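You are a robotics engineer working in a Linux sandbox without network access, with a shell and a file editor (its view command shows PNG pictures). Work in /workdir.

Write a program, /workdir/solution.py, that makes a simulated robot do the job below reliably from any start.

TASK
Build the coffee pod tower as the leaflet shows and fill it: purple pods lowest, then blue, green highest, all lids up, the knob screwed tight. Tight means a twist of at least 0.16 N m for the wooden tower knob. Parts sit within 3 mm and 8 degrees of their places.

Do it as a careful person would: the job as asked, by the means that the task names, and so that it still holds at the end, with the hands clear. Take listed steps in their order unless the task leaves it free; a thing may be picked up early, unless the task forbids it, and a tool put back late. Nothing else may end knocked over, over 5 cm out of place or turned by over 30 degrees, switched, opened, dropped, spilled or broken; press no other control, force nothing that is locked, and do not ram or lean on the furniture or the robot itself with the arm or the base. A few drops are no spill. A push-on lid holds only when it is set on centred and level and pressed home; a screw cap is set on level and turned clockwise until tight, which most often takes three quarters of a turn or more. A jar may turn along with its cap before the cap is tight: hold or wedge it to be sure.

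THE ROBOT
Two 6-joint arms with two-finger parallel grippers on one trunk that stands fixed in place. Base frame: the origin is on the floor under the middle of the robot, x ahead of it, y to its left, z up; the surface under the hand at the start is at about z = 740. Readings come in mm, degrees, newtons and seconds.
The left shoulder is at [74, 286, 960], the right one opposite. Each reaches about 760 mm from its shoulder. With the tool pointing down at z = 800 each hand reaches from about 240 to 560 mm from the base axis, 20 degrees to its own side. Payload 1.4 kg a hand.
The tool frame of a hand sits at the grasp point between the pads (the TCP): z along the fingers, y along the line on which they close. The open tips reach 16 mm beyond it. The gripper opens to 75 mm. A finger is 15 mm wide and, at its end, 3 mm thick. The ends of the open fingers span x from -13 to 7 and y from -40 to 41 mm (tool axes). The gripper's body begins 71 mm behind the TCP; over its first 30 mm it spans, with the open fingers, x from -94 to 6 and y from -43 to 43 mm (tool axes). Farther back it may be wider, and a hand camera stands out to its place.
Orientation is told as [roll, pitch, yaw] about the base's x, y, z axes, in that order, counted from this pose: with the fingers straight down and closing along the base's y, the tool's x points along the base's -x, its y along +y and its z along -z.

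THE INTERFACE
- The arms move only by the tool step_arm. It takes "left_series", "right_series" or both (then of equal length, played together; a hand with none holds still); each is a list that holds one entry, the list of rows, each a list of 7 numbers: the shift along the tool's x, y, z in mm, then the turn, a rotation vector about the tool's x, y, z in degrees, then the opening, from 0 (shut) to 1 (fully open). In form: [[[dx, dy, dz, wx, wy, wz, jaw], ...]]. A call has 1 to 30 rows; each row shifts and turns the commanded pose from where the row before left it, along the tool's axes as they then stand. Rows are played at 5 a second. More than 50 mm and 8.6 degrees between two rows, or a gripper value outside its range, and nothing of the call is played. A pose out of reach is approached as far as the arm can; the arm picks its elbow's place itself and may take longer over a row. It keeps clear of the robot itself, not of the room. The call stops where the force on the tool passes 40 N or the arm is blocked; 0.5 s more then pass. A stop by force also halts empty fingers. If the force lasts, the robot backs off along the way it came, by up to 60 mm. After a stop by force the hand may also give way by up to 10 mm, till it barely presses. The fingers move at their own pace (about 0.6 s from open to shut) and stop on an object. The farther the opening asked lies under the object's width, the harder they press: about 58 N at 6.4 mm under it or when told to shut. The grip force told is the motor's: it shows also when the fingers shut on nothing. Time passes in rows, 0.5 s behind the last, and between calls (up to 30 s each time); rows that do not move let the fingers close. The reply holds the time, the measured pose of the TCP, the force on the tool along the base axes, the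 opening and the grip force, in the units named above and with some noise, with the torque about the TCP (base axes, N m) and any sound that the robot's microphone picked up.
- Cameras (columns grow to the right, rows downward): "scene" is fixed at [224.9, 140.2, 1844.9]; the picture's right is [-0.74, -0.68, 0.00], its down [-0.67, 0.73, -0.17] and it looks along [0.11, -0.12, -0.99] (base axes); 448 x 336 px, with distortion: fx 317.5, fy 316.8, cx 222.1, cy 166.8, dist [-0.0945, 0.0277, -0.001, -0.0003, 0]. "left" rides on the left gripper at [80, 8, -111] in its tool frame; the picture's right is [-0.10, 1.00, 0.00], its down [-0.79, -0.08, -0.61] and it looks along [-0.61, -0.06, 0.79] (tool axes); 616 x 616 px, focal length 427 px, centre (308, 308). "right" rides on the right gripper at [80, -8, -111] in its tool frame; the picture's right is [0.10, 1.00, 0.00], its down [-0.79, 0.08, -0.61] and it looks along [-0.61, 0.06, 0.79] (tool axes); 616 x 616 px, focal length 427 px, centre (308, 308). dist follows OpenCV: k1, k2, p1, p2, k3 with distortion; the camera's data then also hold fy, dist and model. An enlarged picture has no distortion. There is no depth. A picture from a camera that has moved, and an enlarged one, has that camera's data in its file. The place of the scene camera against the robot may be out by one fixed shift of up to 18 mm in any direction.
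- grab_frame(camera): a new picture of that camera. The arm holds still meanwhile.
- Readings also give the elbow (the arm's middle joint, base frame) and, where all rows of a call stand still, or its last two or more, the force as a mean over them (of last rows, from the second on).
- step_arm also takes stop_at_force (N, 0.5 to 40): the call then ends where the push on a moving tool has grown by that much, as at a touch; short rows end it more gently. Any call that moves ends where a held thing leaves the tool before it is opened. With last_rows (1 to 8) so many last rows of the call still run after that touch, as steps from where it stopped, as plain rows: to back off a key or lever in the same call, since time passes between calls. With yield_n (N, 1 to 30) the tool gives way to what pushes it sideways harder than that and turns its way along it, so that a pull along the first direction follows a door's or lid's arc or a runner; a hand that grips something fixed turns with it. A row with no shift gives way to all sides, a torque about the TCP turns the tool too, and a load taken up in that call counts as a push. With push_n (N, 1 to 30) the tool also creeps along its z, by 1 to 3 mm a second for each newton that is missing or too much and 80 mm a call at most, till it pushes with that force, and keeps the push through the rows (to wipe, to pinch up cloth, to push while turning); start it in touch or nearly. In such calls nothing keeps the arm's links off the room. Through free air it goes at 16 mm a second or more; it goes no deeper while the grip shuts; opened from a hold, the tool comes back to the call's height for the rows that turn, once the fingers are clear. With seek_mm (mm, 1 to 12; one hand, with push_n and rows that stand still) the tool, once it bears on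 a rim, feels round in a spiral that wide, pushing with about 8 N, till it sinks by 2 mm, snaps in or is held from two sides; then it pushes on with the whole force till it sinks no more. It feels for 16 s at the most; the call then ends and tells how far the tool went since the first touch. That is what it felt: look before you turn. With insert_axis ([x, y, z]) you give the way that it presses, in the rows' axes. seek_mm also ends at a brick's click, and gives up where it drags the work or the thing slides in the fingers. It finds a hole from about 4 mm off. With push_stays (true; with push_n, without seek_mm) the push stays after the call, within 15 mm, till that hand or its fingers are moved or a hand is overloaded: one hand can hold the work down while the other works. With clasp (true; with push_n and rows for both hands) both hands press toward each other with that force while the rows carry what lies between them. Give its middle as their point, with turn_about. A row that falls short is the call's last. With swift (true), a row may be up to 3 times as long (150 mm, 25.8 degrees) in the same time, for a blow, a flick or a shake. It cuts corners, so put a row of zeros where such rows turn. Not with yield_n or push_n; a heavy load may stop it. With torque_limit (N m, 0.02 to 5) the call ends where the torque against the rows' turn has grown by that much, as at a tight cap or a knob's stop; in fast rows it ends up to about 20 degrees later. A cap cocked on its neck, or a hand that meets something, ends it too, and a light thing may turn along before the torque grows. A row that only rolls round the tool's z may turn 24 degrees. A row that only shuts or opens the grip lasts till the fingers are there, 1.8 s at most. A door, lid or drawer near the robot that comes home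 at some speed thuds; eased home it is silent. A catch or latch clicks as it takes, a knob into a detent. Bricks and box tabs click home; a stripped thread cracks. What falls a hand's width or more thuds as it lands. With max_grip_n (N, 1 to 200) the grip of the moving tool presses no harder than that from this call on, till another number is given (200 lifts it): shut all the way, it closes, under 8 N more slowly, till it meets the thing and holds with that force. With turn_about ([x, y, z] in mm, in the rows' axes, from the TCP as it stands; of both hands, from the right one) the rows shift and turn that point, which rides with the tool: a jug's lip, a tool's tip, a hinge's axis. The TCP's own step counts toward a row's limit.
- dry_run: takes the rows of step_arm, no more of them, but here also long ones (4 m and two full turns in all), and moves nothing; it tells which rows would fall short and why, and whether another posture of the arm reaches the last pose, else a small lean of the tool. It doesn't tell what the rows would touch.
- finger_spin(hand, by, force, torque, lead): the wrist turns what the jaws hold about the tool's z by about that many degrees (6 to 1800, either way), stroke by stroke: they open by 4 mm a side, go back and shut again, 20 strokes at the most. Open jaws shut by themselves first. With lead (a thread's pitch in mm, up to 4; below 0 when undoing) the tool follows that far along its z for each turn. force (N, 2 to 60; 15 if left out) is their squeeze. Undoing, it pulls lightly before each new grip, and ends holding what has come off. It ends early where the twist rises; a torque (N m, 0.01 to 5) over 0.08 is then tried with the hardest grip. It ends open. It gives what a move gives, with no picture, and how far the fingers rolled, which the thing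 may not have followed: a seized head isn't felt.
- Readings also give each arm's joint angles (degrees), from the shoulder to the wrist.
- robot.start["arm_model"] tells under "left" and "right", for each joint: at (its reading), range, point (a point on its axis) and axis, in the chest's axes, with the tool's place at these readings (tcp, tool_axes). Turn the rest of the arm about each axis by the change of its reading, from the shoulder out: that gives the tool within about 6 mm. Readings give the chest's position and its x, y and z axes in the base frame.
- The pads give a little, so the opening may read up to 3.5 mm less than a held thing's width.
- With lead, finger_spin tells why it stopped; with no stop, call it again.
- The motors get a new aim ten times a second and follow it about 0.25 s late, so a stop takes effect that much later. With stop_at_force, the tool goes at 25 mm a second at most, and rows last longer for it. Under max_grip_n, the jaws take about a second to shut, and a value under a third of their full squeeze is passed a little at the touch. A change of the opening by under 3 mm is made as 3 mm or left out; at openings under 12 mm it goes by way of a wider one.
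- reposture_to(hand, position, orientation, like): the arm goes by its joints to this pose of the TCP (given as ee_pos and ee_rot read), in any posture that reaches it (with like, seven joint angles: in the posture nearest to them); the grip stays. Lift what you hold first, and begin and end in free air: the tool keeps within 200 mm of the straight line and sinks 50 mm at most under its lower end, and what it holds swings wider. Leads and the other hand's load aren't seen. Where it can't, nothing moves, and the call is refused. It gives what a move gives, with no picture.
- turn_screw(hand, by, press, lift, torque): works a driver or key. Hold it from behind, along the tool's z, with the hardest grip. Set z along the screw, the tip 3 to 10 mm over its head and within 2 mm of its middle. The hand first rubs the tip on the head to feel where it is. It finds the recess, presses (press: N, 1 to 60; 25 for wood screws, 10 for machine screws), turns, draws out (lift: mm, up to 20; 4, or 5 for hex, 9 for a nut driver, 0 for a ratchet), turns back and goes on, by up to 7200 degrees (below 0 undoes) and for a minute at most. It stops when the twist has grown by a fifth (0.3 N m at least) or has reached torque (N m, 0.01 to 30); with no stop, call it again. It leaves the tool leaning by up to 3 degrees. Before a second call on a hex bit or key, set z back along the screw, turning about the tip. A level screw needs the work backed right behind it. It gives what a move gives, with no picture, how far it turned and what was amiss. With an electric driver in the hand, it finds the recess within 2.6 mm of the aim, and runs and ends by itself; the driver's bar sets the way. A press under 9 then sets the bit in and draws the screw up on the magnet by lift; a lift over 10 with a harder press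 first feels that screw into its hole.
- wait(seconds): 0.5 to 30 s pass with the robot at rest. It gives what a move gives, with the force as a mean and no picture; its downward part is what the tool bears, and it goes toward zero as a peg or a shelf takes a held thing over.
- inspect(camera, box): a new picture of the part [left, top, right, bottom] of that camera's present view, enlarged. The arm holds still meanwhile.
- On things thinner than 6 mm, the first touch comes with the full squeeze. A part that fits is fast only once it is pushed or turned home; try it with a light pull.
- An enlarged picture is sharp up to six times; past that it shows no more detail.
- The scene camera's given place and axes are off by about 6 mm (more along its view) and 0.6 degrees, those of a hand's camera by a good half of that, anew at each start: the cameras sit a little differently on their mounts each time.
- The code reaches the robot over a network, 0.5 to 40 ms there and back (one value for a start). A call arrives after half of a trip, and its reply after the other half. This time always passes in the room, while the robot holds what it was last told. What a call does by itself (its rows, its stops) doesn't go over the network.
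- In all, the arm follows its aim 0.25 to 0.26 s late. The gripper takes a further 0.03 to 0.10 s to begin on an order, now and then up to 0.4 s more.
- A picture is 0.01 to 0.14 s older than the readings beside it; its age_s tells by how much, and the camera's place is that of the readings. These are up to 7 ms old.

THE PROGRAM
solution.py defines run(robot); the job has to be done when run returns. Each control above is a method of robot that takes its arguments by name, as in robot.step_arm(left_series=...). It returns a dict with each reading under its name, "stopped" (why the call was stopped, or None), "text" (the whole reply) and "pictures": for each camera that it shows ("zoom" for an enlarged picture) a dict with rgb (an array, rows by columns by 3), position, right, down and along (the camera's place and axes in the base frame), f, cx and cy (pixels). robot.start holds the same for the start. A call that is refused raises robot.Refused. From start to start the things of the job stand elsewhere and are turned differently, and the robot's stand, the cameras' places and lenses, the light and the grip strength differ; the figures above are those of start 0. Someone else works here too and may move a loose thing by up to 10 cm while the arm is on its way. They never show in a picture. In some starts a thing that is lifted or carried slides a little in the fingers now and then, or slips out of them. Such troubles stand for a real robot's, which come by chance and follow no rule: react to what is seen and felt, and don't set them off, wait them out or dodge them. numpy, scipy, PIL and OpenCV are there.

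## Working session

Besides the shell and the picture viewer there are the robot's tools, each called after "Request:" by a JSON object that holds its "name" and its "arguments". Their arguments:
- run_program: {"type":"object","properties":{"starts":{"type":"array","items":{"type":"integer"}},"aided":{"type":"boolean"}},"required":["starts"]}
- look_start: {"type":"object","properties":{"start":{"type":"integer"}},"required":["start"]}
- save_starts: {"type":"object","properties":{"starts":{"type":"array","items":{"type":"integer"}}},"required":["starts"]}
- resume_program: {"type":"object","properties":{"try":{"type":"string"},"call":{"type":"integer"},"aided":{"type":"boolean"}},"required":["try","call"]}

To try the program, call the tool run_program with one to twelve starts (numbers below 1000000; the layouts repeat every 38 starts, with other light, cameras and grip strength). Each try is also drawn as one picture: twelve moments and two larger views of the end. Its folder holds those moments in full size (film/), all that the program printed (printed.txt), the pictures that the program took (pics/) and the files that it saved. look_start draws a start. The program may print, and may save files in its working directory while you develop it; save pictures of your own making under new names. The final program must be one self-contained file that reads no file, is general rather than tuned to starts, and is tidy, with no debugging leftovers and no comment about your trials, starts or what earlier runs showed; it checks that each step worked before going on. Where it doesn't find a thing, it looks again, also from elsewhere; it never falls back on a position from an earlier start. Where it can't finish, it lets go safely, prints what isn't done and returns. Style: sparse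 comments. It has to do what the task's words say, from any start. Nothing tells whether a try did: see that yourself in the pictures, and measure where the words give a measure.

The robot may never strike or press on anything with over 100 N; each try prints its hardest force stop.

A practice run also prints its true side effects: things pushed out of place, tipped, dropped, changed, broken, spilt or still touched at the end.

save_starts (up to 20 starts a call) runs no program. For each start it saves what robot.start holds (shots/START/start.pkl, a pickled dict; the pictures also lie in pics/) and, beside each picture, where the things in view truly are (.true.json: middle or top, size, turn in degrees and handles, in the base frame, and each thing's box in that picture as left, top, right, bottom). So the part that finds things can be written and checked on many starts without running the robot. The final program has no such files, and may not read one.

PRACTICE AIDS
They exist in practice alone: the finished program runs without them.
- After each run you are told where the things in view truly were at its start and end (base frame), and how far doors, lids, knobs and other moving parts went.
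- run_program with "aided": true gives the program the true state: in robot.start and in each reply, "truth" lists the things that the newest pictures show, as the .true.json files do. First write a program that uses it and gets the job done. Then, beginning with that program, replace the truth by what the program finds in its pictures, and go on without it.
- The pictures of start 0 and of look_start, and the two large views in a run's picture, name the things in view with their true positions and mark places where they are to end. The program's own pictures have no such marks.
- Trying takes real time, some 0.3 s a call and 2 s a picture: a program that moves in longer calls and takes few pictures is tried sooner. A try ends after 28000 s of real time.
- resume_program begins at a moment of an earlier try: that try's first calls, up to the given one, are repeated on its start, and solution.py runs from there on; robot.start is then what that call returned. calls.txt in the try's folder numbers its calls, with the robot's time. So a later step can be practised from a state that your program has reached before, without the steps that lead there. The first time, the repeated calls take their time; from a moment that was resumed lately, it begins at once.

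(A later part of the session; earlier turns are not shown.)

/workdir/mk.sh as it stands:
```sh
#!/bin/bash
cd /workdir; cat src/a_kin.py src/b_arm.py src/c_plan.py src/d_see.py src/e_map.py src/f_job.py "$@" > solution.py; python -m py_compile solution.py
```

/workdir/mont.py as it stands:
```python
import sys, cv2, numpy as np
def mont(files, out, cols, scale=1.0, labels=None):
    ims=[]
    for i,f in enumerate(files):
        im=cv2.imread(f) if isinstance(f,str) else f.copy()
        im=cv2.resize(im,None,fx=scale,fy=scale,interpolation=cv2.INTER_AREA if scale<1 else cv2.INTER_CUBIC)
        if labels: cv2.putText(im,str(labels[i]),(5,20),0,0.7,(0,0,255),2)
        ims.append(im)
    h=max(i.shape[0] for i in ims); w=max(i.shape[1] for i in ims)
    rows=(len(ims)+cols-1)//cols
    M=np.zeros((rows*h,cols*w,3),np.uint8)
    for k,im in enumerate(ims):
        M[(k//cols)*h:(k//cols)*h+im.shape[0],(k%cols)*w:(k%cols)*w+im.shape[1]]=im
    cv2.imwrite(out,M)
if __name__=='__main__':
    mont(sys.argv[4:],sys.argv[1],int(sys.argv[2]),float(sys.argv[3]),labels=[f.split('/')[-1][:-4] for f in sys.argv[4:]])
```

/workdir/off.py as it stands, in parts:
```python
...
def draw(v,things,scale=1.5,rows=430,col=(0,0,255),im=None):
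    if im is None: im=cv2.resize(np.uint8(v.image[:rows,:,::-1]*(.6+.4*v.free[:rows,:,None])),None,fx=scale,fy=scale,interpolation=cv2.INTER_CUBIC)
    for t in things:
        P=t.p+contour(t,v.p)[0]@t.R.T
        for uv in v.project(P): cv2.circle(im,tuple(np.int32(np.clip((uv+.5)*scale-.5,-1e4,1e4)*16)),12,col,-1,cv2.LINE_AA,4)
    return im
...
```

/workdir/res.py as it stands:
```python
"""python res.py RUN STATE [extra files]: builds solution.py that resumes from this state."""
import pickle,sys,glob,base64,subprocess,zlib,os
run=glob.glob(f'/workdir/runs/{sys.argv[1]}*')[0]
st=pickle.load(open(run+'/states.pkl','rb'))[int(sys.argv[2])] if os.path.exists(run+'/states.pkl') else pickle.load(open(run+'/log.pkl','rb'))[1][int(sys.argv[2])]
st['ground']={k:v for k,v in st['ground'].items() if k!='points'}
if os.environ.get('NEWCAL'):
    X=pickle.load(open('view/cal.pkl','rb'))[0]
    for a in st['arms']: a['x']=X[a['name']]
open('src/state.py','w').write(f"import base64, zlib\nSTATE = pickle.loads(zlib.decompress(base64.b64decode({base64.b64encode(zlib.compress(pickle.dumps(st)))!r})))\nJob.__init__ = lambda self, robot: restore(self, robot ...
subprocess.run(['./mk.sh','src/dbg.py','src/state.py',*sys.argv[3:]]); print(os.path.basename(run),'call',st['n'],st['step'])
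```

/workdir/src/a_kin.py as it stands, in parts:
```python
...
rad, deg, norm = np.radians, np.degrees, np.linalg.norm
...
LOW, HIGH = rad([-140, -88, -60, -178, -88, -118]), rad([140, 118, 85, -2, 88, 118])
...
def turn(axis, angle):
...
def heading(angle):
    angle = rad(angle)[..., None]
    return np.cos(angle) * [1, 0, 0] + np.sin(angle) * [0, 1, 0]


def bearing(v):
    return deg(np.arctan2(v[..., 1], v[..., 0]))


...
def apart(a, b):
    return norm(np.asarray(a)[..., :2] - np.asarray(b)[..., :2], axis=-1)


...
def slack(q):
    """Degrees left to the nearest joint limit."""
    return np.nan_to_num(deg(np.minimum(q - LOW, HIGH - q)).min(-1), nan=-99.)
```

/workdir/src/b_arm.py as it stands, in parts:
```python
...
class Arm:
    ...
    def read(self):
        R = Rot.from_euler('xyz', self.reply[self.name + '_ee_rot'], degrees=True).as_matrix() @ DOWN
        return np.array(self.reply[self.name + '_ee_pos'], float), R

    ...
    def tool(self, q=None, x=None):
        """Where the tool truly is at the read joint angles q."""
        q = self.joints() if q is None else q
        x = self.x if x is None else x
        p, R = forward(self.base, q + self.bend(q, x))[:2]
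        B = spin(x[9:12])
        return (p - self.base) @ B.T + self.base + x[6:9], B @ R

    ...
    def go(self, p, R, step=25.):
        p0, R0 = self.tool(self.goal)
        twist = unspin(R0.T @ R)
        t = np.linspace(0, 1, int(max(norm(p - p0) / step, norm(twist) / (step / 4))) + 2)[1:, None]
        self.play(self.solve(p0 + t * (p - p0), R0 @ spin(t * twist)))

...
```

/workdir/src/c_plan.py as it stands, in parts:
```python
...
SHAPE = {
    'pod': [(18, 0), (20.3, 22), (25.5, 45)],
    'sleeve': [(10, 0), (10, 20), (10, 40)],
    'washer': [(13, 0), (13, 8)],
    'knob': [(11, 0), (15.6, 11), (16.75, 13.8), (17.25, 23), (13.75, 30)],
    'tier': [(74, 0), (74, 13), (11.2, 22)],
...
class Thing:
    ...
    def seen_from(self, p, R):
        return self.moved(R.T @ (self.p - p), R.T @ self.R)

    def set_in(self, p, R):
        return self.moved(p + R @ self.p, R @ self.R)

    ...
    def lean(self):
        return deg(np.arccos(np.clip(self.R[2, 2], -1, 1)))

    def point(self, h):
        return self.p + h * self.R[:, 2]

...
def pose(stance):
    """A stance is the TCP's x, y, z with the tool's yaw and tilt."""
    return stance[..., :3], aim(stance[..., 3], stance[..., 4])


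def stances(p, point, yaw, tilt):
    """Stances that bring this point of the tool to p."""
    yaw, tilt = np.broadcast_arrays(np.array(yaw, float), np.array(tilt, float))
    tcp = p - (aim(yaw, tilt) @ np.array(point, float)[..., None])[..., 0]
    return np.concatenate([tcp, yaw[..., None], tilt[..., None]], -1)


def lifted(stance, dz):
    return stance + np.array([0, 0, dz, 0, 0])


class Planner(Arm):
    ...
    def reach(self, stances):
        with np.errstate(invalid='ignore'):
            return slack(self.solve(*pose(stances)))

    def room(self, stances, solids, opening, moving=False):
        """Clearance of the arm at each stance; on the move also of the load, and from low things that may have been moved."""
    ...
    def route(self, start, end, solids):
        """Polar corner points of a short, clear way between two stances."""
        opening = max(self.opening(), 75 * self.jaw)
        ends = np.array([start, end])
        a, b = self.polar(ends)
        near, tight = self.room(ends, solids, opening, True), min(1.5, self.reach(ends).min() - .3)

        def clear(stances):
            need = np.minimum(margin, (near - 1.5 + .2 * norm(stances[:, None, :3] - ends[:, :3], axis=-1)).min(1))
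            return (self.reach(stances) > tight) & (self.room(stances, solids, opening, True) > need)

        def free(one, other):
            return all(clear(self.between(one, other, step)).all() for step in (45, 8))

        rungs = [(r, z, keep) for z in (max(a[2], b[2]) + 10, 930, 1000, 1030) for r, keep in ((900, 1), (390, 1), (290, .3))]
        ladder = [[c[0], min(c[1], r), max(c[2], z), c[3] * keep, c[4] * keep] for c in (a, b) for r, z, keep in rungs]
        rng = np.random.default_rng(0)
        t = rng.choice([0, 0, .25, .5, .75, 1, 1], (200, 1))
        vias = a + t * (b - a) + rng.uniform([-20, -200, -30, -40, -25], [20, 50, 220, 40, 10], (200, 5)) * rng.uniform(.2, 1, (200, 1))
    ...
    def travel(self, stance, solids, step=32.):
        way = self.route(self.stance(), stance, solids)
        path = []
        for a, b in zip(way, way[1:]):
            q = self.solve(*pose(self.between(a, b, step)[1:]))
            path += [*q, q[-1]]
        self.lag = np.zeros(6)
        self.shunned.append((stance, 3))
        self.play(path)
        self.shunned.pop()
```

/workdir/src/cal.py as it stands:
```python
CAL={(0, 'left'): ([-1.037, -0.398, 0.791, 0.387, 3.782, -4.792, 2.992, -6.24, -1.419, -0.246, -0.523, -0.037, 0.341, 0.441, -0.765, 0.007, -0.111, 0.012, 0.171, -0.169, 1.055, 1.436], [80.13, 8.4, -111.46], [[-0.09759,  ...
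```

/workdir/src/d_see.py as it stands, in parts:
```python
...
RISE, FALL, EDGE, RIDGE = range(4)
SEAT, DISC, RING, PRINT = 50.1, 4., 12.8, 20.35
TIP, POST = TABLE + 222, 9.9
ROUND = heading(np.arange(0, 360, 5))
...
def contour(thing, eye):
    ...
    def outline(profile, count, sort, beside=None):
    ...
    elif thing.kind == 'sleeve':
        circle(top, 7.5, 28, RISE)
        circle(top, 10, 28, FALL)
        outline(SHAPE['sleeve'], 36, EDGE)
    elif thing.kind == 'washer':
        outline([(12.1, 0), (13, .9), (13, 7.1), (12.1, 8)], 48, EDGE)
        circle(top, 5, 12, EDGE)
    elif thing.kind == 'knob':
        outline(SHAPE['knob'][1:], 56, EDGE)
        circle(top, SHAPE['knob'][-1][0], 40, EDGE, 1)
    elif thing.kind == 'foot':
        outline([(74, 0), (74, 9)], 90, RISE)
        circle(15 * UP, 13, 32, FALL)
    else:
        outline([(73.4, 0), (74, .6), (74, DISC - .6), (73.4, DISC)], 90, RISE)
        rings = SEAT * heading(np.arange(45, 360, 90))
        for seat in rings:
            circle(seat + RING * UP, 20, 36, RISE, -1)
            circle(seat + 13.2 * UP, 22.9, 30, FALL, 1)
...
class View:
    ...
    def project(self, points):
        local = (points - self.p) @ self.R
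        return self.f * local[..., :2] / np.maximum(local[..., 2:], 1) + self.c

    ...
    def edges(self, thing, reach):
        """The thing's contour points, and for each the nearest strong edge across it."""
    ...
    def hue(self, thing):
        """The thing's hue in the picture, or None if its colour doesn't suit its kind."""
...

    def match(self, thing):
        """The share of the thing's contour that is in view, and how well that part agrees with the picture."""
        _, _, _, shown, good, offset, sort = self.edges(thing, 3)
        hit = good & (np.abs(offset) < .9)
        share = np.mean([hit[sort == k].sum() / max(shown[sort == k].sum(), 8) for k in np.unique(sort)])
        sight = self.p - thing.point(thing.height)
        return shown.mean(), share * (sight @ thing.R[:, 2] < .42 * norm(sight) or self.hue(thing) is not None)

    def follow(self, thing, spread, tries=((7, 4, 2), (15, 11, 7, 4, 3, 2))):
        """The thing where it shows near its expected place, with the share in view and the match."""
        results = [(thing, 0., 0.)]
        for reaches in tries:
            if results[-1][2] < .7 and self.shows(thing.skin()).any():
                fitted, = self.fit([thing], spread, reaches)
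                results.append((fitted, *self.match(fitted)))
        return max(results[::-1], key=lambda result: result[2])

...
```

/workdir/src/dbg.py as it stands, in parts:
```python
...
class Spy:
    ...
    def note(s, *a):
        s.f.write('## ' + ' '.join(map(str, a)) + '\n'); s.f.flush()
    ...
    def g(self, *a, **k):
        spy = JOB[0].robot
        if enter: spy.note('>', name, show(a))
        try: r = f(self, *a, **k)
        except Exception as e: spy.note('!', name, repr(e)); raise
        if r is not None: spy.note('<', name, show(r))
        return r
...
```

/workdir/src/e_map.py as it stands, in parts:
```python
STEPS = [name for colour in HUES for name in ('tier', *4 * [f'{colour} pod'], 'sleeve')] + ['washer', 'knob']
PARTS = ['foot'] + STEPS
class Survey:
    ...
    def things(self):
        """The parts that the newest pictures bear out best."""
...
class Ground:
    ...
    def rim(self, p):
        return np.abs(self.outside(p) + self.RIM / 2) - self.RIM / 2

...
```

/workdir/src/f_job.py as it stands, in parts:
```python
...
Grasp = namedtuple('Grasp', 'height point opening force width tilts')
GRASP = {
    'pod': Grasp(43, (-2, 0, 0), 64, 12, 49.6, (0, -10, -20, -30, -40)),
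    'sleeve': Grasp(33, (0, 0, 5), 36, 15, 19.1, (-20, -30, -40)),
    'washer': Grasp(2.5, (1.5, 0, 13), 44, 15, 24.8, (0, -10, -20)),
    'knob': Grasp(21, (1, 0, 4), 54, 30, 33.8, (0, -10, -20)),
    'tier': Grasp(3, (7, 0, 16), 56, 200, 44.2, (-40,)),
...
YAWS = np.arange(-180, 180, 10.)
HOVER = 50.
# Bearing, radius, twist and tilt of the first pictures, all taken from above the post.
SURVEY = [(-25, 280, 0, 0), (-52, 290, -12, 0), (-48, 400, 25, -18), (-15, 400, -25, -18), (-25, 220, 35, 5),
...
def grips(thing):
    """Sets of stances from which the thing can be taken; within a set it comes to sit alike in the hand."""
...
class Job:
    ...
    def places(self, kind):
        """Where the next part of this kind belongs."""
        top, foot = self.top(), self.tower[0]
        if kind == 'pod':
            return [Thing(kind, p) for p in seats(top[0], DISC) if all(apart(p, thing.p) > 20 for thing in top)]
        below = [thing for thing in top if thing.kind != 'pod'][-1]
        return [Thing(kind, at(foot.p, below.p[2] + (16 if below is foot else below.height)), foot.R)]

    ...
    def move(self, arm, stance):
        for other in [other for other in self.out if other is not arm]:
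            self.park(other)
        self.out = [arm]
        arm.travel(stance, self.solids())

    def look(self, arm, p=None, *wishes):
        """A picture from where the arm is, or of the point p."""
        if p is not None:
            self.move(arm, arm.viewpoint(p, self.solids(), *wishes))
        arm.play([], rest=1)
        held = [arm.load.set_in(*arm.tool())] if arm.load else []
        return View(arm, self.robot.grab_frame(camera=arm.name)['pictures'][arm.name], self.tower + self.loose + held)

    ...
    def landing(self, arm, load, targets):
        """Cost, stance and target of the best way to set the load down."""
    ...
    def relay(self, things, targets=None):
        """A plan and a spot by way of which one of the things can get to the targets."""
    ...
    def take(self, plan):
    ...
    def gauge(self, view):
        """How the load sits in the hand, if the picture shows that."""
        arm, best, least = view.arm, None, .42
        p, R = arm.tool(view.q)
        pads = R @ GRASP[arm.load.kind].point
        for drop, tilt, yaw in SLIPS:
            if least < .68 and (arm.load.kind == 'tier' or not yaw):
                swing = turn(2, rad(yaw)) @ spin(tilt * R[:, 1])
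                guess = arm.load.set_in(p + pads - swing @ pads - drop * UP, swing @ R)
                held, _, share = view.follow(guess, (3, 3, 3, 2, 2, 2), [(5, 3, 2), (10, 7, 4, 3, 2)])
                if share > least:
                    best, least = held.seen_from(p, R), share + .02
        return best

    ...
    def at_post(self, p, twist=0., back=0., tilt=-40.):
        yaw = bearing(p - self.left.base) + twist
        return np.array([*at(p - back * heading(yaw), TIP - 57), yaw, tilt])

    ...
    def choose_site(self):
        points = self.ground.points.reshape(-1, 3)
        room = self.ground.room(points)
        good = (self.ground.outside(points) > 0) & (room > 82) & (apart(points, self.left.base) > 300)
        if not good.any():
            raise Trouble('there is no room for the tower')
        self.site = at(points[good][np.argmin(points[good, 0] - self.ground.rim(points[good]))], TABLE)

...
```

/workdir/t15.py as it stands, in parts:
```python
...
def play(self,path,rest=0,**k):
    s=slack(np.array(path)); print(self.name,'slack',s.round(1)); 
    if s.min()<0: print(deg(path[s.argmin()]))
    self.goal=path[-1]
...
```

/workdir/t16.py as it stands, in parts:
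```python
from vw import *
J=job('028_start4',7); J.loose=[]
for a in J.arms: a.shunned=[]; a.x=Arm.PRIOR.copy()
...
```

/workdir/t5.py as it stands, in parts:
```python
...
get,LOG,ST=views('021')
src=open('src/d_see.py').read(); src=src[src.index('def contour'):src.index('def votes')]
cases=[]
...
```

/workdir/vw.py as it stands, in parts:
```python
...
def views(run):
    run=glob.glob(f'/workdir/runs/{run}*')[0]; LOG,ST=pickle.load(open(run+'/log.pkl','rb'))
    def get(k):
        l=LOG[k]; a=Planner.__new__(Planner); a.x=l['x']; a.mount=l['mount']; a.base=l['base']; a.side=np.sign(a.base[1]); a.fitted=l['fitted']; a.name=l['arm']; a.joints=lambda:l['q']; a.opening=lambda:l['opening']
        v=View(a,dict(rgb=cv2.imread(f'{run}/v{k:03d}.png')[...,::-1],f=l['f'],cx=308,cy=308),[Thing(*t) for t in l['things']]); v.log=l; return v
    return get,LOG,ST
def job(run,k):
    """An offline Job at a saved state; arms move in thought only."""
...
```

```bash
cd /workdir; export OMP_NUM_THREADS=1; cat > t20.py <<'E'
from vw import *
J=job('028_start4',7); J.loose=[]
for a in J.arms: a.shunned=[]; a.x=Arm.PRIOR.copy()
Planner.rear=800
def held(kind,tilt):
    t=Thing(kind,[400,0,744]); g=GRASP[kind]; return t.seen_from(*pose(stances(t.point(g.height),g.point,0.,tilt)))
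def tower(site,ang,n):
    R=turn(2,rad(ang)); J.tower=[Thing('foot',site,R)]
    for name in STEPS[:n-1]:
        J.tower.append(J.places(name.split()[-1])[0])
def rep(site):
    o={}
    for n in (1,7,13):
        w=[]
        for ang in range(0,90,15):
            tower(site,ang,n); t=Thing('tier',[400,0,744]); G=grips(t)
            c=np.array([[J.landing(a,t.seen_from(*pose(g[0])),J.places('tier'))[0] for g in G] for a in J.arms])
            w.append(np.isfinite(c).sum(1))
        o[f'tier{n}']=np.min(w,0).tolist()
    for n in (6,12,18,19,20):
        tower(site,10,n); k=PARTS[n]
        o[f'{k}{n}']=[''.join('+' if np.isfinite(J.landing(a,held(k,t),J.places(k))[0]) else '.' for t in GRASP[k].tilts) for a in J.arms]
    tower(site,10,21); knob=J.tower[-1]; arm=J.left; twists = np.linspace(60, -60, 31)
    arcs = np.array([stances(knob.point(23), (1, 0, 0), bearing(knob.p - arm.base) + twists, tilt) for tilt in (-10, -15, -20, -25)])
    o['arc']=((arm.reach(lifted(arcs,12))>4).sum(1).tolist(),(arm.reach(lifted(arcs,32))>4).sum(1).tolist())
    o['post']=[int(arm.reach(J.at_post(site,t))) for t in (-33,33)]+[int(arm.reach(J.at_post(site,0,70,-25))),int(arm.reach(lifted(J.at_post(site),35)))]
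    return o
for y in (40,140,250):
    for x in (380,400,420,440,460,480): print(y,x,rep(np.array([x,y,740.])),flush=True)
E
timeout 560 python t20.py
```

```text
40 380 {'tier1': [3, 3], 'tier7': [3, 3], 'tier13': [7, 7], 'sleeve6': ['+++', '+++'], 'sleeve12': ['+++', '+++'], 'sleeve18': ['+++', '.++'], 'washer19': ['.++', '..+'], 'knob20': ['..+', '..+'], 'arc': ([31, 31, 31, 31], [11, 31, 31, 31]), 'post': [61, 61, 55, 60]}
40 400 {'tier1': [3, 3], 'tier7': [3, 3], 'tier13': [7, 7], 'sleeve6': ['+++', '.++'], 'sleeve12': ['+++', '.++'], 'sleeve18': ['+++', '.++'], 'washer19': ['..+', '..+'], 'knob20': ['..+', '...'], 'arc': ([25, 31, 31, 31], [0, 25, 31, 31]), 'post': [63, 64, 55, 64]}
40 420 {'tier1': [3, 3], 'tier7': [3, 3], 'tier13': [7, 7], 'sleeve6': ['+++', '.++'], 'sleeve12': ['+++', '.++'], 'sleeve18': ['+++', '.++'], 'washer19': ['..+', '...'], 'knob20': ['..+', '...'], 'arc': ([0, 29, 31, 31], [0, 17, 29, 31]), 'post': [63, 64, 54, 67]}
40 440 {'tier1': [3, 3], 'tier7': [3, 3], 'tier13': [7, 7], 'sleeve6': ['+++', '.++'], 'sleeve12': ['+++', '.++'], 'sleeve18': ['.++', '..+'], 'washer19': ['..+', '...'], 'knob20': ['..+', '...'], 'arc': ([0, 21, 31, 31], [0, 0, 23, 29]), 'post': [63, 63, 54, 66]}
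40 460 {'tier1': [3, 3], 'tier7': [3, 3], 'tier13': [7, 7], 'sleeve6': ['.++', '..+'], 'sleeve12': ['.++', '..+'], 'sleeve18': ['.++', '..+'], 'washer19': ['..+', '...'], 'knob20': ['..+', '...'], 'arc': ([0, 0, 25, 31], [0, 0, 13, 25]), 'post': [63, 62, 53, 65]}
40 480 {'tier1': [3, 3], 'tier7': [3, 3], 'tier13': [7, 7], 'sleeve6': ['.++', '..+'], 'sleeve12': ['.++', '..+'], 'sleeve18': ['.++', '..+'], 'washer19': ['...', '...'], 'knob20': ['...', '...'], 'arc': ([0, 0, 7, 25], [0, 0, 0, 17]), 'post': [60, 60, 51, 62]}
140 380 {'tier1': [2, 2], 'tier7': [2, 3], 'tier13': [7, 7], 'sleeve6': ['+++', '..+'], 'sleeve12': ['+++', '..+'], 'sleeve18': ['+++', '...'], 'washer19': ['+++', '...'], 'knob20': ['.++', '...'], 'arc': ([31, 31, 31, 31], [31, 31, 31, 31]), 'post': [48, 48, 44, 48]}
140 400 {'tier1': [3, 3], 'tier7': [3, 3], 'tier13': [7, 7], 'sleeve6': ['+++', '..+'], 'sleeve12': ['+++', '..+'], 'sleeve18': ['+++', '...'], 'washer19': ['+++', '...'], 'knob20': ['.++', '...'], 'arc': ([31, 31, 31, 31], [31, 31, 31, 31]), 'post': [52, 52, 48, 52]}
140 420 {'tier1': [3, 3], 'tier7': [3, 3], 'tier13': [7, 6], 'sleeve6': ['+++', '..+'], 'sleeve12': ['+++', '..+'], 'sleeve18': ['+++', '...'], 'washer19': ['.++', '...'], 'knob20': ['.++', '...'], 'arc': ([31, 31, 31, 31], [27, 31, 31, 31]), 'post': [56, 56, 52, 56]}
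140 440 {'tier1': [3, 2], 'tier7': [3, 2], 'tier13': [7, 5], 'sleeve6': ['+++', '...'], 'sleeve12': ['+++', '...'], 'sleeve18': ['+++', '...'], 'washer19': ['.++', '...'], 'knob20': ['..+', '...'], 'arc': ([31, 31, 31, 31], [11, 31, 31, 31]), 'post': [61, 61, 55, 60]}
140 460 {'tier1': [3, 1], 'tier7': [3, 1], 'tier13': [7, 4], 'sleeve6': ['+++', '...'], 'sleeve12': ['+++', '...'], 'sleeve18': ['+++', '...'], 'washer19': ['..+', '...'], 'knob20': ['..+', '...'], 'arc': ([21, 31, 31, 31], [0, 25, 31, 31]), 'post': [63, 64, 55, 64]}
140 480 {'tier1': [3, 0], 'tier7': [3, 0], 'tier13': [7, 3], 'sleeve6': ['+++', '...'], 'sleeve12': ['+++', '...'], 'sleeve18': ['+++', '...'], 'washer19': ['..+', '...'], 'knob20': ['..+', '...'], 'arc': ([0, 27, 31, 31], [0, 13, 27, 31]), 'post': [63, 64, 54, 66]}
250 380 {'tier1': [1, 0], 'tier7': [1, 0], 'tier13': [7, 0], 'sleeve6': ['+++', '...'], 'sleeve12': ['+++', '...'], 'sleeve18': ['+++', '...'], 'washer19': ['+++', '...'], 'knob20': ['+++', '...'], 'arc': ([31, 31, 31, 31], [31, 31, 31, 31]), 'post': [41, 41, 38, 42]}
250 400 {'tier1': [3, 0], 'tier7': [3, 0], 'tier13': [7, 0], 'sleeve6': ['+++', '...'], 'sleeve12': ['+++', '...'], 'sleeve18': ['+++', '...'], 'washer19': ['+++', '...'], 'knob20': ['+++', '...'], 'arc': ([31, 31, 31, 31], [31, 31, 31, 31]), 'post': [45, 45, 41, 45]}
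250 420 {'tier1': [3, 0], 'tier7': [3, 0], 'tier13': [7, 0], 'sleeve6': ['+++', '...'], 'sleeve12': ['+++', '...'], 'sleeve18': ['+++', '...'], 'washer19': ['+++', '...'], 'knob20': ['.++', '...'], 'arc': ([31, 31, 31, 31], [31, 31, 31, 31]), 'post': [49, 49, 45, 49]}
250 440 {'tier1': [3, 0], 'tier7': [3, 0], 'tier13': [7, 0], 'sleeve6': ['+++', '...'], 'sleeve12': ['+++', '...'], 'sleeve18': ['+++', '...'], 'washer19': ['+++', '...'], 'knob20': ['.++', '...'], 'arc': ([31, 31, 31, 31], [31, 31, 31, 31]), 'post': [54, 54, 49, 53]}
250 460 {'tier1': [3, 0], 'tier7': [3, 0], 'tier13': [7, 0], 'sleeve6': ['+++', '...'], 'sleeve12': ['+++', '...'], 'sleeve18': ['+++', '...'], 'washer19': ['.++', '...'], 'knob20': ['.++', '...'], 'arc': ([31, 31, 31, 31], [21, 31, 31, 31]), 'post': [58, 58, 54, 58]}
250 480 {'tier1': [3, 0], 'tier7': [3, 0], 'tier13': [7, 0], 'sleeve6': ['+++', '...'], 'sleeve12': ['+++', '...'], 'sleeve18': ['+++', '...'], 'washer19': ['.++', '...'], 'knob20': ['..+', '...'], 'arc': ([29, 31, 31, 31], [0, 27, 31, 31]), 'post': [63, 63, 55, 62]}
```

```bash
cd /workdir; cp -r src src_028; python - <<'E'
import re
def sub(f,a,b,n=1):
    s=open(f).read(); assert s.count(a)>=1,(f,a); open(f,'w').write(s.replace(a,b,n))
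c='src/c_plan.py'; j='src/f_job.py'; d='src/d_see.py'; b='src/b_arm.py'
sub(c,"""        near, tight = self.room(ends, solids, opening, True), min(1.5, self.reach(ends).min() - .3)

        def clear(stances):
            need = np.minimum(margin, (near - 1.5 + .2 * norm(stances[:, None, :3] - ends[:, :3], axis=-1)).min(1))
            return (self.reach(stances) > tight) & (self.room(stances, solids, opening, True) > need)
""","""        room, reach = self.room(ends, solids, opening, True), self.reach(ends)

        def clear(stances):
            away = norm(stances[:, None, :3] - ends[:, :3], axis=-1)
            return ((self.reach(stances) > np.minimum(1.5, (reach - 1 + .03 * away).min(1)))
                    & (self.room(stances, solids, opening, True) > np.minimum(margin, (room - 1.5 + .2 * away).min(1))))
""")
sub(c,"""            path += [*q, q[-1]]
""","""            path += [*q, q[-1]]
        path = [np.clip(q, LOW + .01, HIGH - .01) for q in path if slack(q) > -20]
""")
sub(j,"np.argmin(points[good, 0] - self.ground.rim(points[good]))","np.argmin(np.abs(points[good, 0] - SITE) - self.ground.rim(points[good]))")
sub(j,"HOVER = 50.\n","HOVER, SITE = 50., 410.\n")
sub(j,"'knob': Grasp(21, (1, 0, 4), 54, 30, 33.8, (0, -10, -20)),","'knob': Grasp(21, (1, 0, 4), 54, 30, 33.8, (0, -10, -20, -30)),")
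sub(d,'''    def match(self, thing):
        """The share of the thing's contour that is in view, and how well that part agrees with the picture."""''','''    def match(self, thing, painted=True):
        """The share of the thing's contour that is in view, and how well that part agrees with the picture."""''')
sub(d,"share * (sight @ thing.R[:, 2] < .42 * norm(sight) or self.hue(thing) is not None)","share * (not painted or sight @ thing.R[:, 2] < .42 * norm(sight) or self.hue(thing) is not None)")
sub(d,"def follow(self, thing, spread, tries=((7, 4, 2), (15, 11, 7, 4, 3, 2))):","def follow(self, thing, spread, tries=((7, 4, 2), (15, 11, 7, 4, 3, 2)), painted=True):")
sub(d,"results.append((fitted, *self.match(fitted)))","results.append((fitted, *self.match(fitted, painted)))")
sub(j,"[(5, 3, 2), (10, 7, 4, 3, 2)])","[(5, 3, 2), (10, 7, 4, 3, 2)], False)")
E
cat > t21.py <<'E'
from vw import *
ims=[];ks=[]
for run,kk in (('028_start5',(126,127,131)),('028_start2',None),('028_start3',None)):
    get,LOG,ST=views(run)
    for k,l in enumerate(LOG):
        if l['held'] and l['things'][-1][0]=='knob':
            v=get(k); t=v.things[-1]
            if run=='028_start5' and k>126: 
                t=Thing(*LOG[126]['things'][-1]).seen_from(*get(126).arm.tool(get(126).q)).set_in(*v.arm.tool(v.q))
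            f,seen,share=v.follow(t,(3,3,3,2,2,2),[(5,3,2),(10,7,4,3,2)],False); print(run,k,f.p-t.p,f.lean(),seen,share)
            u=v.project(f.point(15)); im=draw(v,[f],3,col=(0,255,0)); ims.append(cv2.getRectSubPix(im,(450,450),tuple(map(float,u*3)))); ks.append(k)
            ims.append(cv2.getRectSubPix(draw(v,[],3),(450,450),tuple(map(float,u*3)))); ks.append(k)
mont(ims,'/workdir/view/m.png',4,1,labels=ks)
E
OMP_NUM_THREADS=1 python t21.py
```

```text
028_start5 126 [-0.71  0.39 -0.93] 0.2707330011772105 0.6666666666666666 0.8125
028_start5 127 [ 0.16 -0.58 -1.63] 6.696729988234864 0.6712328767123288 0.7142857142857143
028_start5 132 [-0.69  0.49 -1.67] 0.502142559983014 0.6527777777777778 0.8723404255319149
028_start5 133 [-0.82 -0.22 -1.88] 7.301565678148422 0.6438356164383562 0.7872340425531915
028_start5 137 [-5.93  4.46  4.15] 1.6152358239774405 0.6027397260273972 0.5454545454545454
028_start2 133 [-2.14  0.78 -1.69] 2.7655498580271134 0.6805555555555556 0.8979591836734694
028_start3 125 [-1.47  0.79 -0.19] 1.1129233438625779 0.6527777777777778 0.8723404255319149
```

View /workdir/view/m.png

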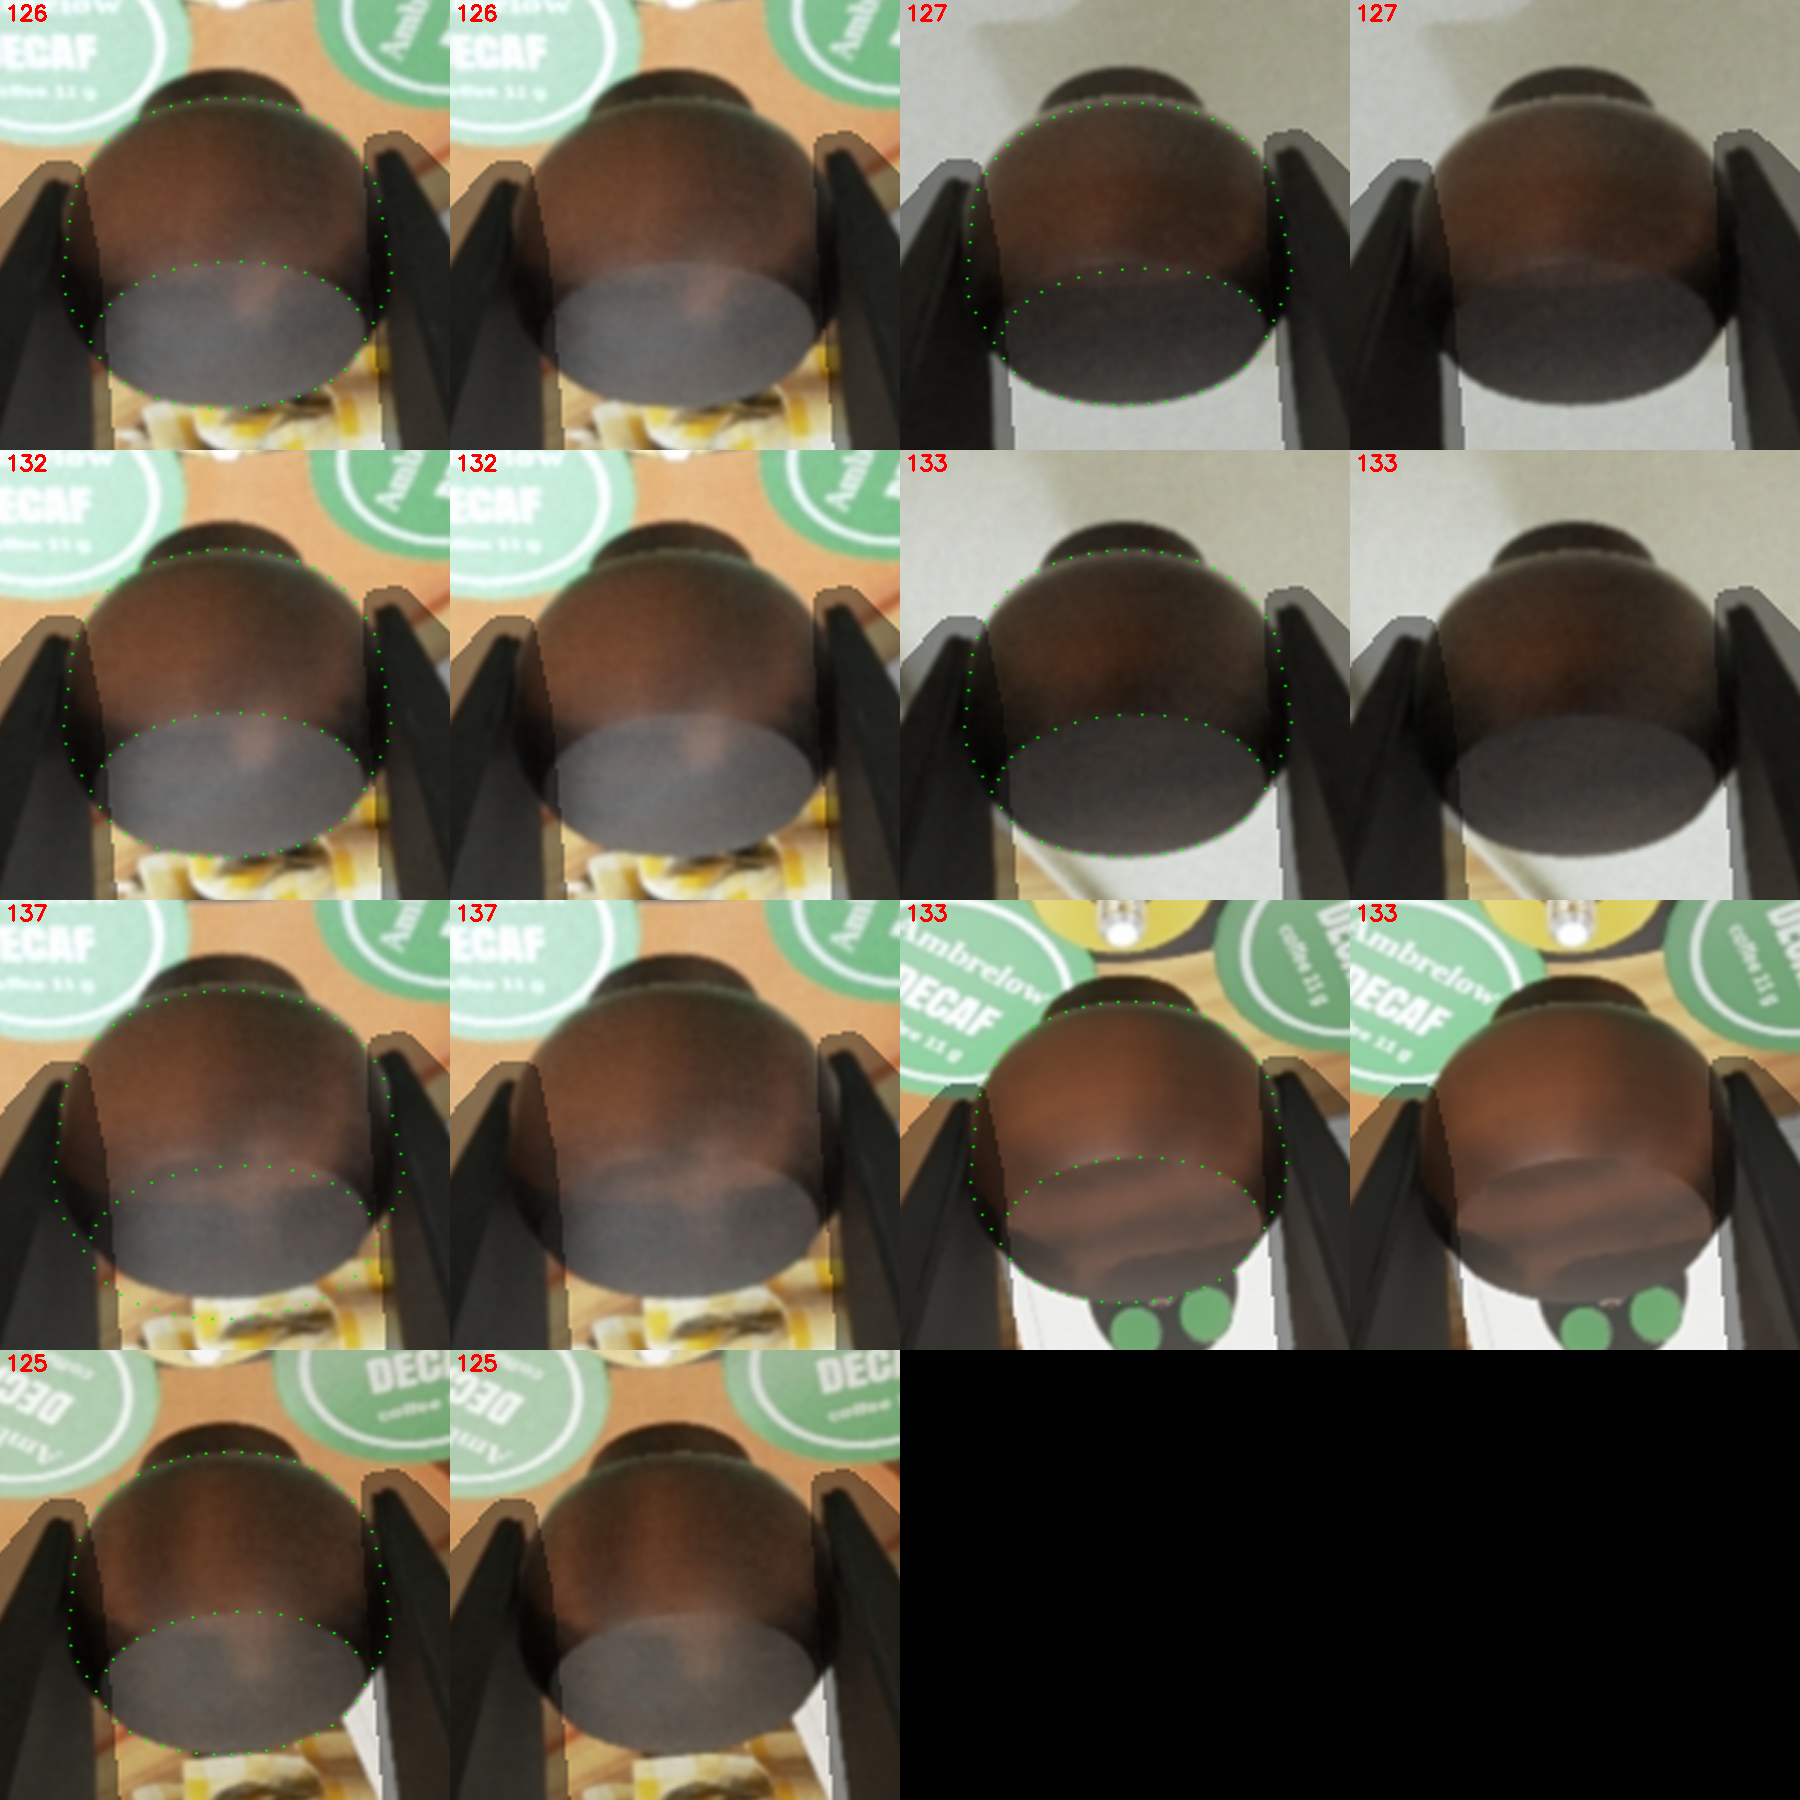

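```bash
cd /workdir; python - <<'E'
def sub(f,a,b,n=1):
    s=open(f).read(); assert s.count(a)>=1,(f,a); open(f,'w').write(s.replace(a,b,n))
d='src/d_see.py'
sub(d,"""        outline(SHAPE['knob'][1:], 56, EDGE)
""","""        outline(SHAPE['knob'][1:], 56, EDGE)
        outline([SHAPE['knob'][0], (NECK, 9)], 44, EDGE, SHAPE['knob'][1:])
""")
sub(d,"TIP, POST =","NECK = 10.\nTIP, POST =")
E
cat > t22.py <<'E'
from vw import *
import off
D=[]
for run,kk in (('028_start5',(126,132)),('028_start2',(133,)),('028_start3',(125,))):
    get,LOG,ST=views(run)
    for k in kk:
        v=get(k); t=v.things[-1]; D.append((v,t))
for r in (10,10.5,11,11.5,12,12.5):
    SHAPE['knob'][0]=(r,0); o=[]
    for v,t in D:
        f,seen,share=v.follow(t,(3,3,3,2,2,2),[(5,3,2),(10,7,4,3,2)],False); e=v.edges(f,3); g=e[4]
        o.append(f'{(f.p-t.p).round(1)} {f.lean():.1f} {share:.2f} {np.sqrt(np.mean(e[5][g]**2)):.2f}')
    print(r,' | '.join(o))
E
OMP_NUM_THREADS=1 python t22.py
```

```text
10 [ 1.1 -1.6 -2.2] 1.4 0.80 0.82 | [ 2.  -2.4 -2.5] 1.3 0.83 0.73 | [-0.2 -0.  -2.3] 1.1 0.59 1.06 | [ 0.6 -1.  -1.6] 0.3 0.77 0.90
10.5 [ 1.9 -2.3 -2.6] 2.1 0.70 1.07 | [ 2.8 -3.1 -2.9] 2.2 0.74 1.03 | [ 0.9 -0.5 -2.9] 0.9 0.60 1.21 | [ 1.5 -1.8 -2.1] 0.9 0.73 0.92
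11 [ 2.7 -2.5 -3. ] 2.8 0.60 1.15 | [ 2.9 -2.3 -2.2] 2.8 0.51 1.09 | [ 1.8 -0.3 -3.3] 0.6 0.49 1.12 | [ 2.4 -2.3 -2.6] 1.4 0.63 0.97
11.5 [ 2.1 -0.7 -1.4] 3.3 0.53 1.10 | [ 2.4 -1.6 -2.3] 1.9 0.51 1.17 | [ 3.2 -0.8 -4. ] 1.8 0.49 1.20 | [ 3.4 -2.7 -3. ] 1.8 0.56 1.08
12 [ 1.4 -0.2 -1.2] 2.6 0.43 1.34 | [ 0.  -0.2 -1.1] 0.7 0.66 0.73 | [ 4.8 -2.2 -5.3] 2.4 0.43 1.22 | [ 0.6 -0.4 -1.3] 0.4 0.53 1.03
12.5 [ 1.3 -0.9 -2.2] 1.2 0.58 1.05 | [ 0.1 -0.1 -1.1] 0.8 0.66 0.73 | [ 3.  -1.5 -2.4] 3.6 0.43 1.14 | [-1.1  0.5 -0.3] 0.7 0.62 0.98
```

```bash
cd /workdir; sed -i 's/for r in (10,10.5,11,11.5,12,12.5):/for r in (8.5,8.75,9,9.25,9.5,9.75):/; s/SHAPE\[.knob.\]\[0\]=(r,0); o=\[\]/SHAPE["knob"][0]=(r,0); off.NECK=min(r,9.); o=[]/' t22.py; OMP_NUM_THREADS=1 python t22.py; python - <<'E'
from PIL import Image
import glob
print(glob.glob('/workdir/view/*leaf*'))
E
```

```text
8.5 [-1.1  1.2 -0.5] 0.4 0.81 0.74 | [-0.4  0.3 -0.7] 0.7 0.86 0.66 | [-2.5  1.2 -1.3] 2.8 0.84 0.70 | [-1.4  1.5  0. ] 1.6 0.74 0.87
8.75 [-0.8  0.8 -0.7] 0.4 0.81 0.74 | [-0.1 -0.2 -1. ] 0.5 0.84 0.75 | [-2.   0.8 -1.7] 2.7 0.78 0.81 | [-1.5  0.8 -0.3] 1.2 0.83 0.83
9 [-0.5  0.3 -1. ] 0.5 0.77 0.76 | [ 0.2 -0.5 -1.2] 0.6 0.80 0.70 | [-1.9  0.7 -1.8] 2.4 0.80 0.78 | [-1.3  0.5 -0.2] 0.9 0.84 0.82
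9.25 [-0.4  0.  -1.1] 0.6 0.73 0.76 | [ 0.4 -0.8 -1.4] 0.7 0.78 0.70 | [-1.6  0.6 -1.8] 2.1 0.77 0.83 | [-1.   0.4 -0.4] 0.6 0.84 0.77
9.5 [-0.1 -0.3 -1.3] 0.8 0.78 0.80 | [ 0.7 -1.1 -1.6] 0.8 0.78 0.75 | [-1.4  0.5 -1.8] 1.7 0.71 0.82 | [-0.6  0.1 -0.6] 0.4 0.73 0.78
9.75 [ 0.8 -1.1 -1.9] 1.1 0.74 0.85 | [ 1.6 -1.8 -2.1] 1.1 0.86 0.74 | [-2.2  0.8 -0.3] 0.8 0.67 1.08 | [-0.2 -0.3 -0.9] 0.3 0.72 0.82
[]
```

```bash
cd /workdir; python - <<'E'
def sub(f,a,b,n=1):
    s=open(f).read(); assert s.count(a)>=1,(f,a); open(f,'w').write(s.replace(a,b,n))
d='src/d_see.py'
sub(d,"outline([SHAPE['knob'][0], (NECK, 9)], 44","outline([(9, 0), (9, 9)], 44")
sub(d,"NECK = 10.\n","")
sub('src/c_plan.py',"'knob': [(11, 0)","'knob': [(9, 0)")
E
cat > src/e11.py <<'E'

def drops(self):
    rng = np.random.default_rng(1); done = []; places = []
    for name, h, dt in (('purple pod', 60, 0), ('blue pod', 150, 0), ('green pod', 240, 0), ('purple pod', 120, 45), ('green pod', 200, 40), ('sleeve', 100, 0), ('sleeve', 230, 0), ('knob', 200, 0), ('washer', 200, 0), ('tier', 150, 0)):
        try:
            things = [t for t in self.loose if str(t) == name]
            plan, spot = self.relay(sorted(things, key=lambda t: t.p[0]))
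            self.take(plan); arm = plan.arm
            cost, stance, target = self.landing(arm, arm.load, [spot])
            s = lifted(stance, h); s[4] += dt * (1 if s[4] < -15 else -1)
            self.move(arm, s)
            p, R = pose(s); v = 12 * heading(rng.uniform(0, 360))
            arm.go(p - 2 * v, R); arm.jaw = 1.
            arm.go(p + 2 * v, R, 13)
            self.robot.note('DROP', name, spot.p, h)
            arm.load = None; arm.play([], rest=5)
            self.look(arm, spot.p, 0, 0, 270)
            self.loose.append(Thing('pod', spot.p) if name != 'tier' else spot); places.append(spot.p)
            print(name, h, spot.p, [(t['centre'], t['tilt']) for t in self.robot.truth if name.split()[-1] in t['name'] and (t['tilt'] > 2 or apart(t['centre'], spot.p) < 50)])
        except Trouble as e: print(name, e)
    for p in places:
        for w in (-40, 40):
            try: self.look(min(self.arms, key=lambda a: apart(p, a.base)), p, w, 0, 200)
            except Trouble as e: print(e)
Job.work = drops
E
python res.py 028_start6 0 src/e11.py
```

```text
028_start6 call 114 0
```

Request:
{"name": "resume_program", "arguments": {"try": "028_start6", "call": 114, "aided": true}}

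```text
start 6: the program ran to its end; ended at 472 s after 179 calls; force stops 0; side effects: tower purple c is still touched; picture: runs/029_start6/film.png
truly, at the start (base frame, mm): pod tower foot middle [502.0, 200.0, 851.0], turned -82.0 degrees; black tier middle [561.0, 558.0, 755.0], turned -90.0 degrees; purple pod middle [389.0, 72.0, 766.0], turned 95.0 degrees; purple pod middle [425.0, -32.0, 766.0], turned -21.0 degrees; purple pod middle [422.0, -190.0, 766.0], turned 49.0 degrees; purple pod middle [594.0, -93.0, 766.0], turned 112.0 degrees; chrome sleeve middle [583.0, 17.0, 764.0], turned -91.0 degrees; black tier middle [561.0, 386.0, 755.0], turned -90.0 degrees; blue pod middle [321.0, -188.0, 766.0], turned -3.0 degrees; blue pod middle [356.0, 152.0, 762.0], turned 136.0 degrees; blue pod middle [504.0, -33.0, 766.0], turned 74.0 degrees; blue pod middle [544.0, -271.0, 762.0], turned -41.0 degrees; chrome sleeve middle [514.0, -183.0, 764.0], turned -28.0 degrees; black tier middle [389.0, 386.0, 755.0], turned -90.0 degrees; green pod middle [346.0, -31.0, 766.0], turned -41.0 degrees; green pod middle [334.0, -275.0, 762.0], turned -13.0 degrees
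truly, at the end (base frame, mm): pod tower foot middle [560.0, 184.0, 851.0], turned -81.0 degrees; black tier middle [561.0, 558.0, 755.0], turned -90.0 degrees; purple pod middle [375.0, 46.0, 766.0], turned 81.0 degrees; purple pod middle [437.0, -54.0, 766.0], turned 0.0 degrees; purple pod middle [124.0, -479.0, 990.0], turned -66.0 degrees; black tier middle [561.0, 386.0, 755.0], turned -90.0 degrees; blue pod middle [365.0, -112.0, 766.0], turned 70.0 degrees; blue pod middle [356.0, 152.0, 762.0], turned 136.0 degrees; black tier middle [415.0, 458.0, 755.0], turned 0.0 degrees; green pod middle [343.0, -36.0, 766.0], turned -43.0 degrees; green pod middle [391.0, -11.0, 766.0], turned 20.0 degrees; green pod middle [424.0, -111.0, 766.0], turned 99.0 degrees; green pod middle [510.0, 60.0, 766.0], turned -96.0 degrees; brass collar middle [455.0, 0.0, 748.0], turned 133.0 degrees; wooden tower knob middle [320.0, 36.0, 761.0], turned 138.0 degrees; tier tray middle [475.0, 472.0, 746.0], turned -90.0 degrees
purple pod 60 [346.  56. 744.] [([364.0, 51.0, 766.0], 0)]
blue pod 150 [ 346. -112.  744.] [([365.0, -112.0, 766.0], 80)]
green pod a pose is out of reach
purple pod there is no clear way
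green pod the fingers met something over the green pod
sleeve the sleeve is not where it was
sleeve the sleeve has been moved
knob a pose is out of reach
washer a pose is out of reach
tier 150 [394. 476. 744.] [([415.0, 458.0, 755.0], 0)]
calls 293 views 20 time 471.5 cpu 25 tower 0
```

```bash
cd /workdir; export OMP_NUM_THREADS=1; grep -n "DROP\|^## !" runs/029_start6/spy.txt; python vw.py 029_start6 3 4 14 15 16 17
```

```text
28:## DROP purple pod [346.  56. 744.] 60
59:## DROP blue pod [ 346. -112.  744.] 150
136:## ! take Trouble('the fingers met something over the green pod')
149:## ! take Trouble('the sleeve is not where it was')
159:## ! take Trouble('the sleeve has been moved')
239:## DROP tier [394. 476. 744.] 150
```

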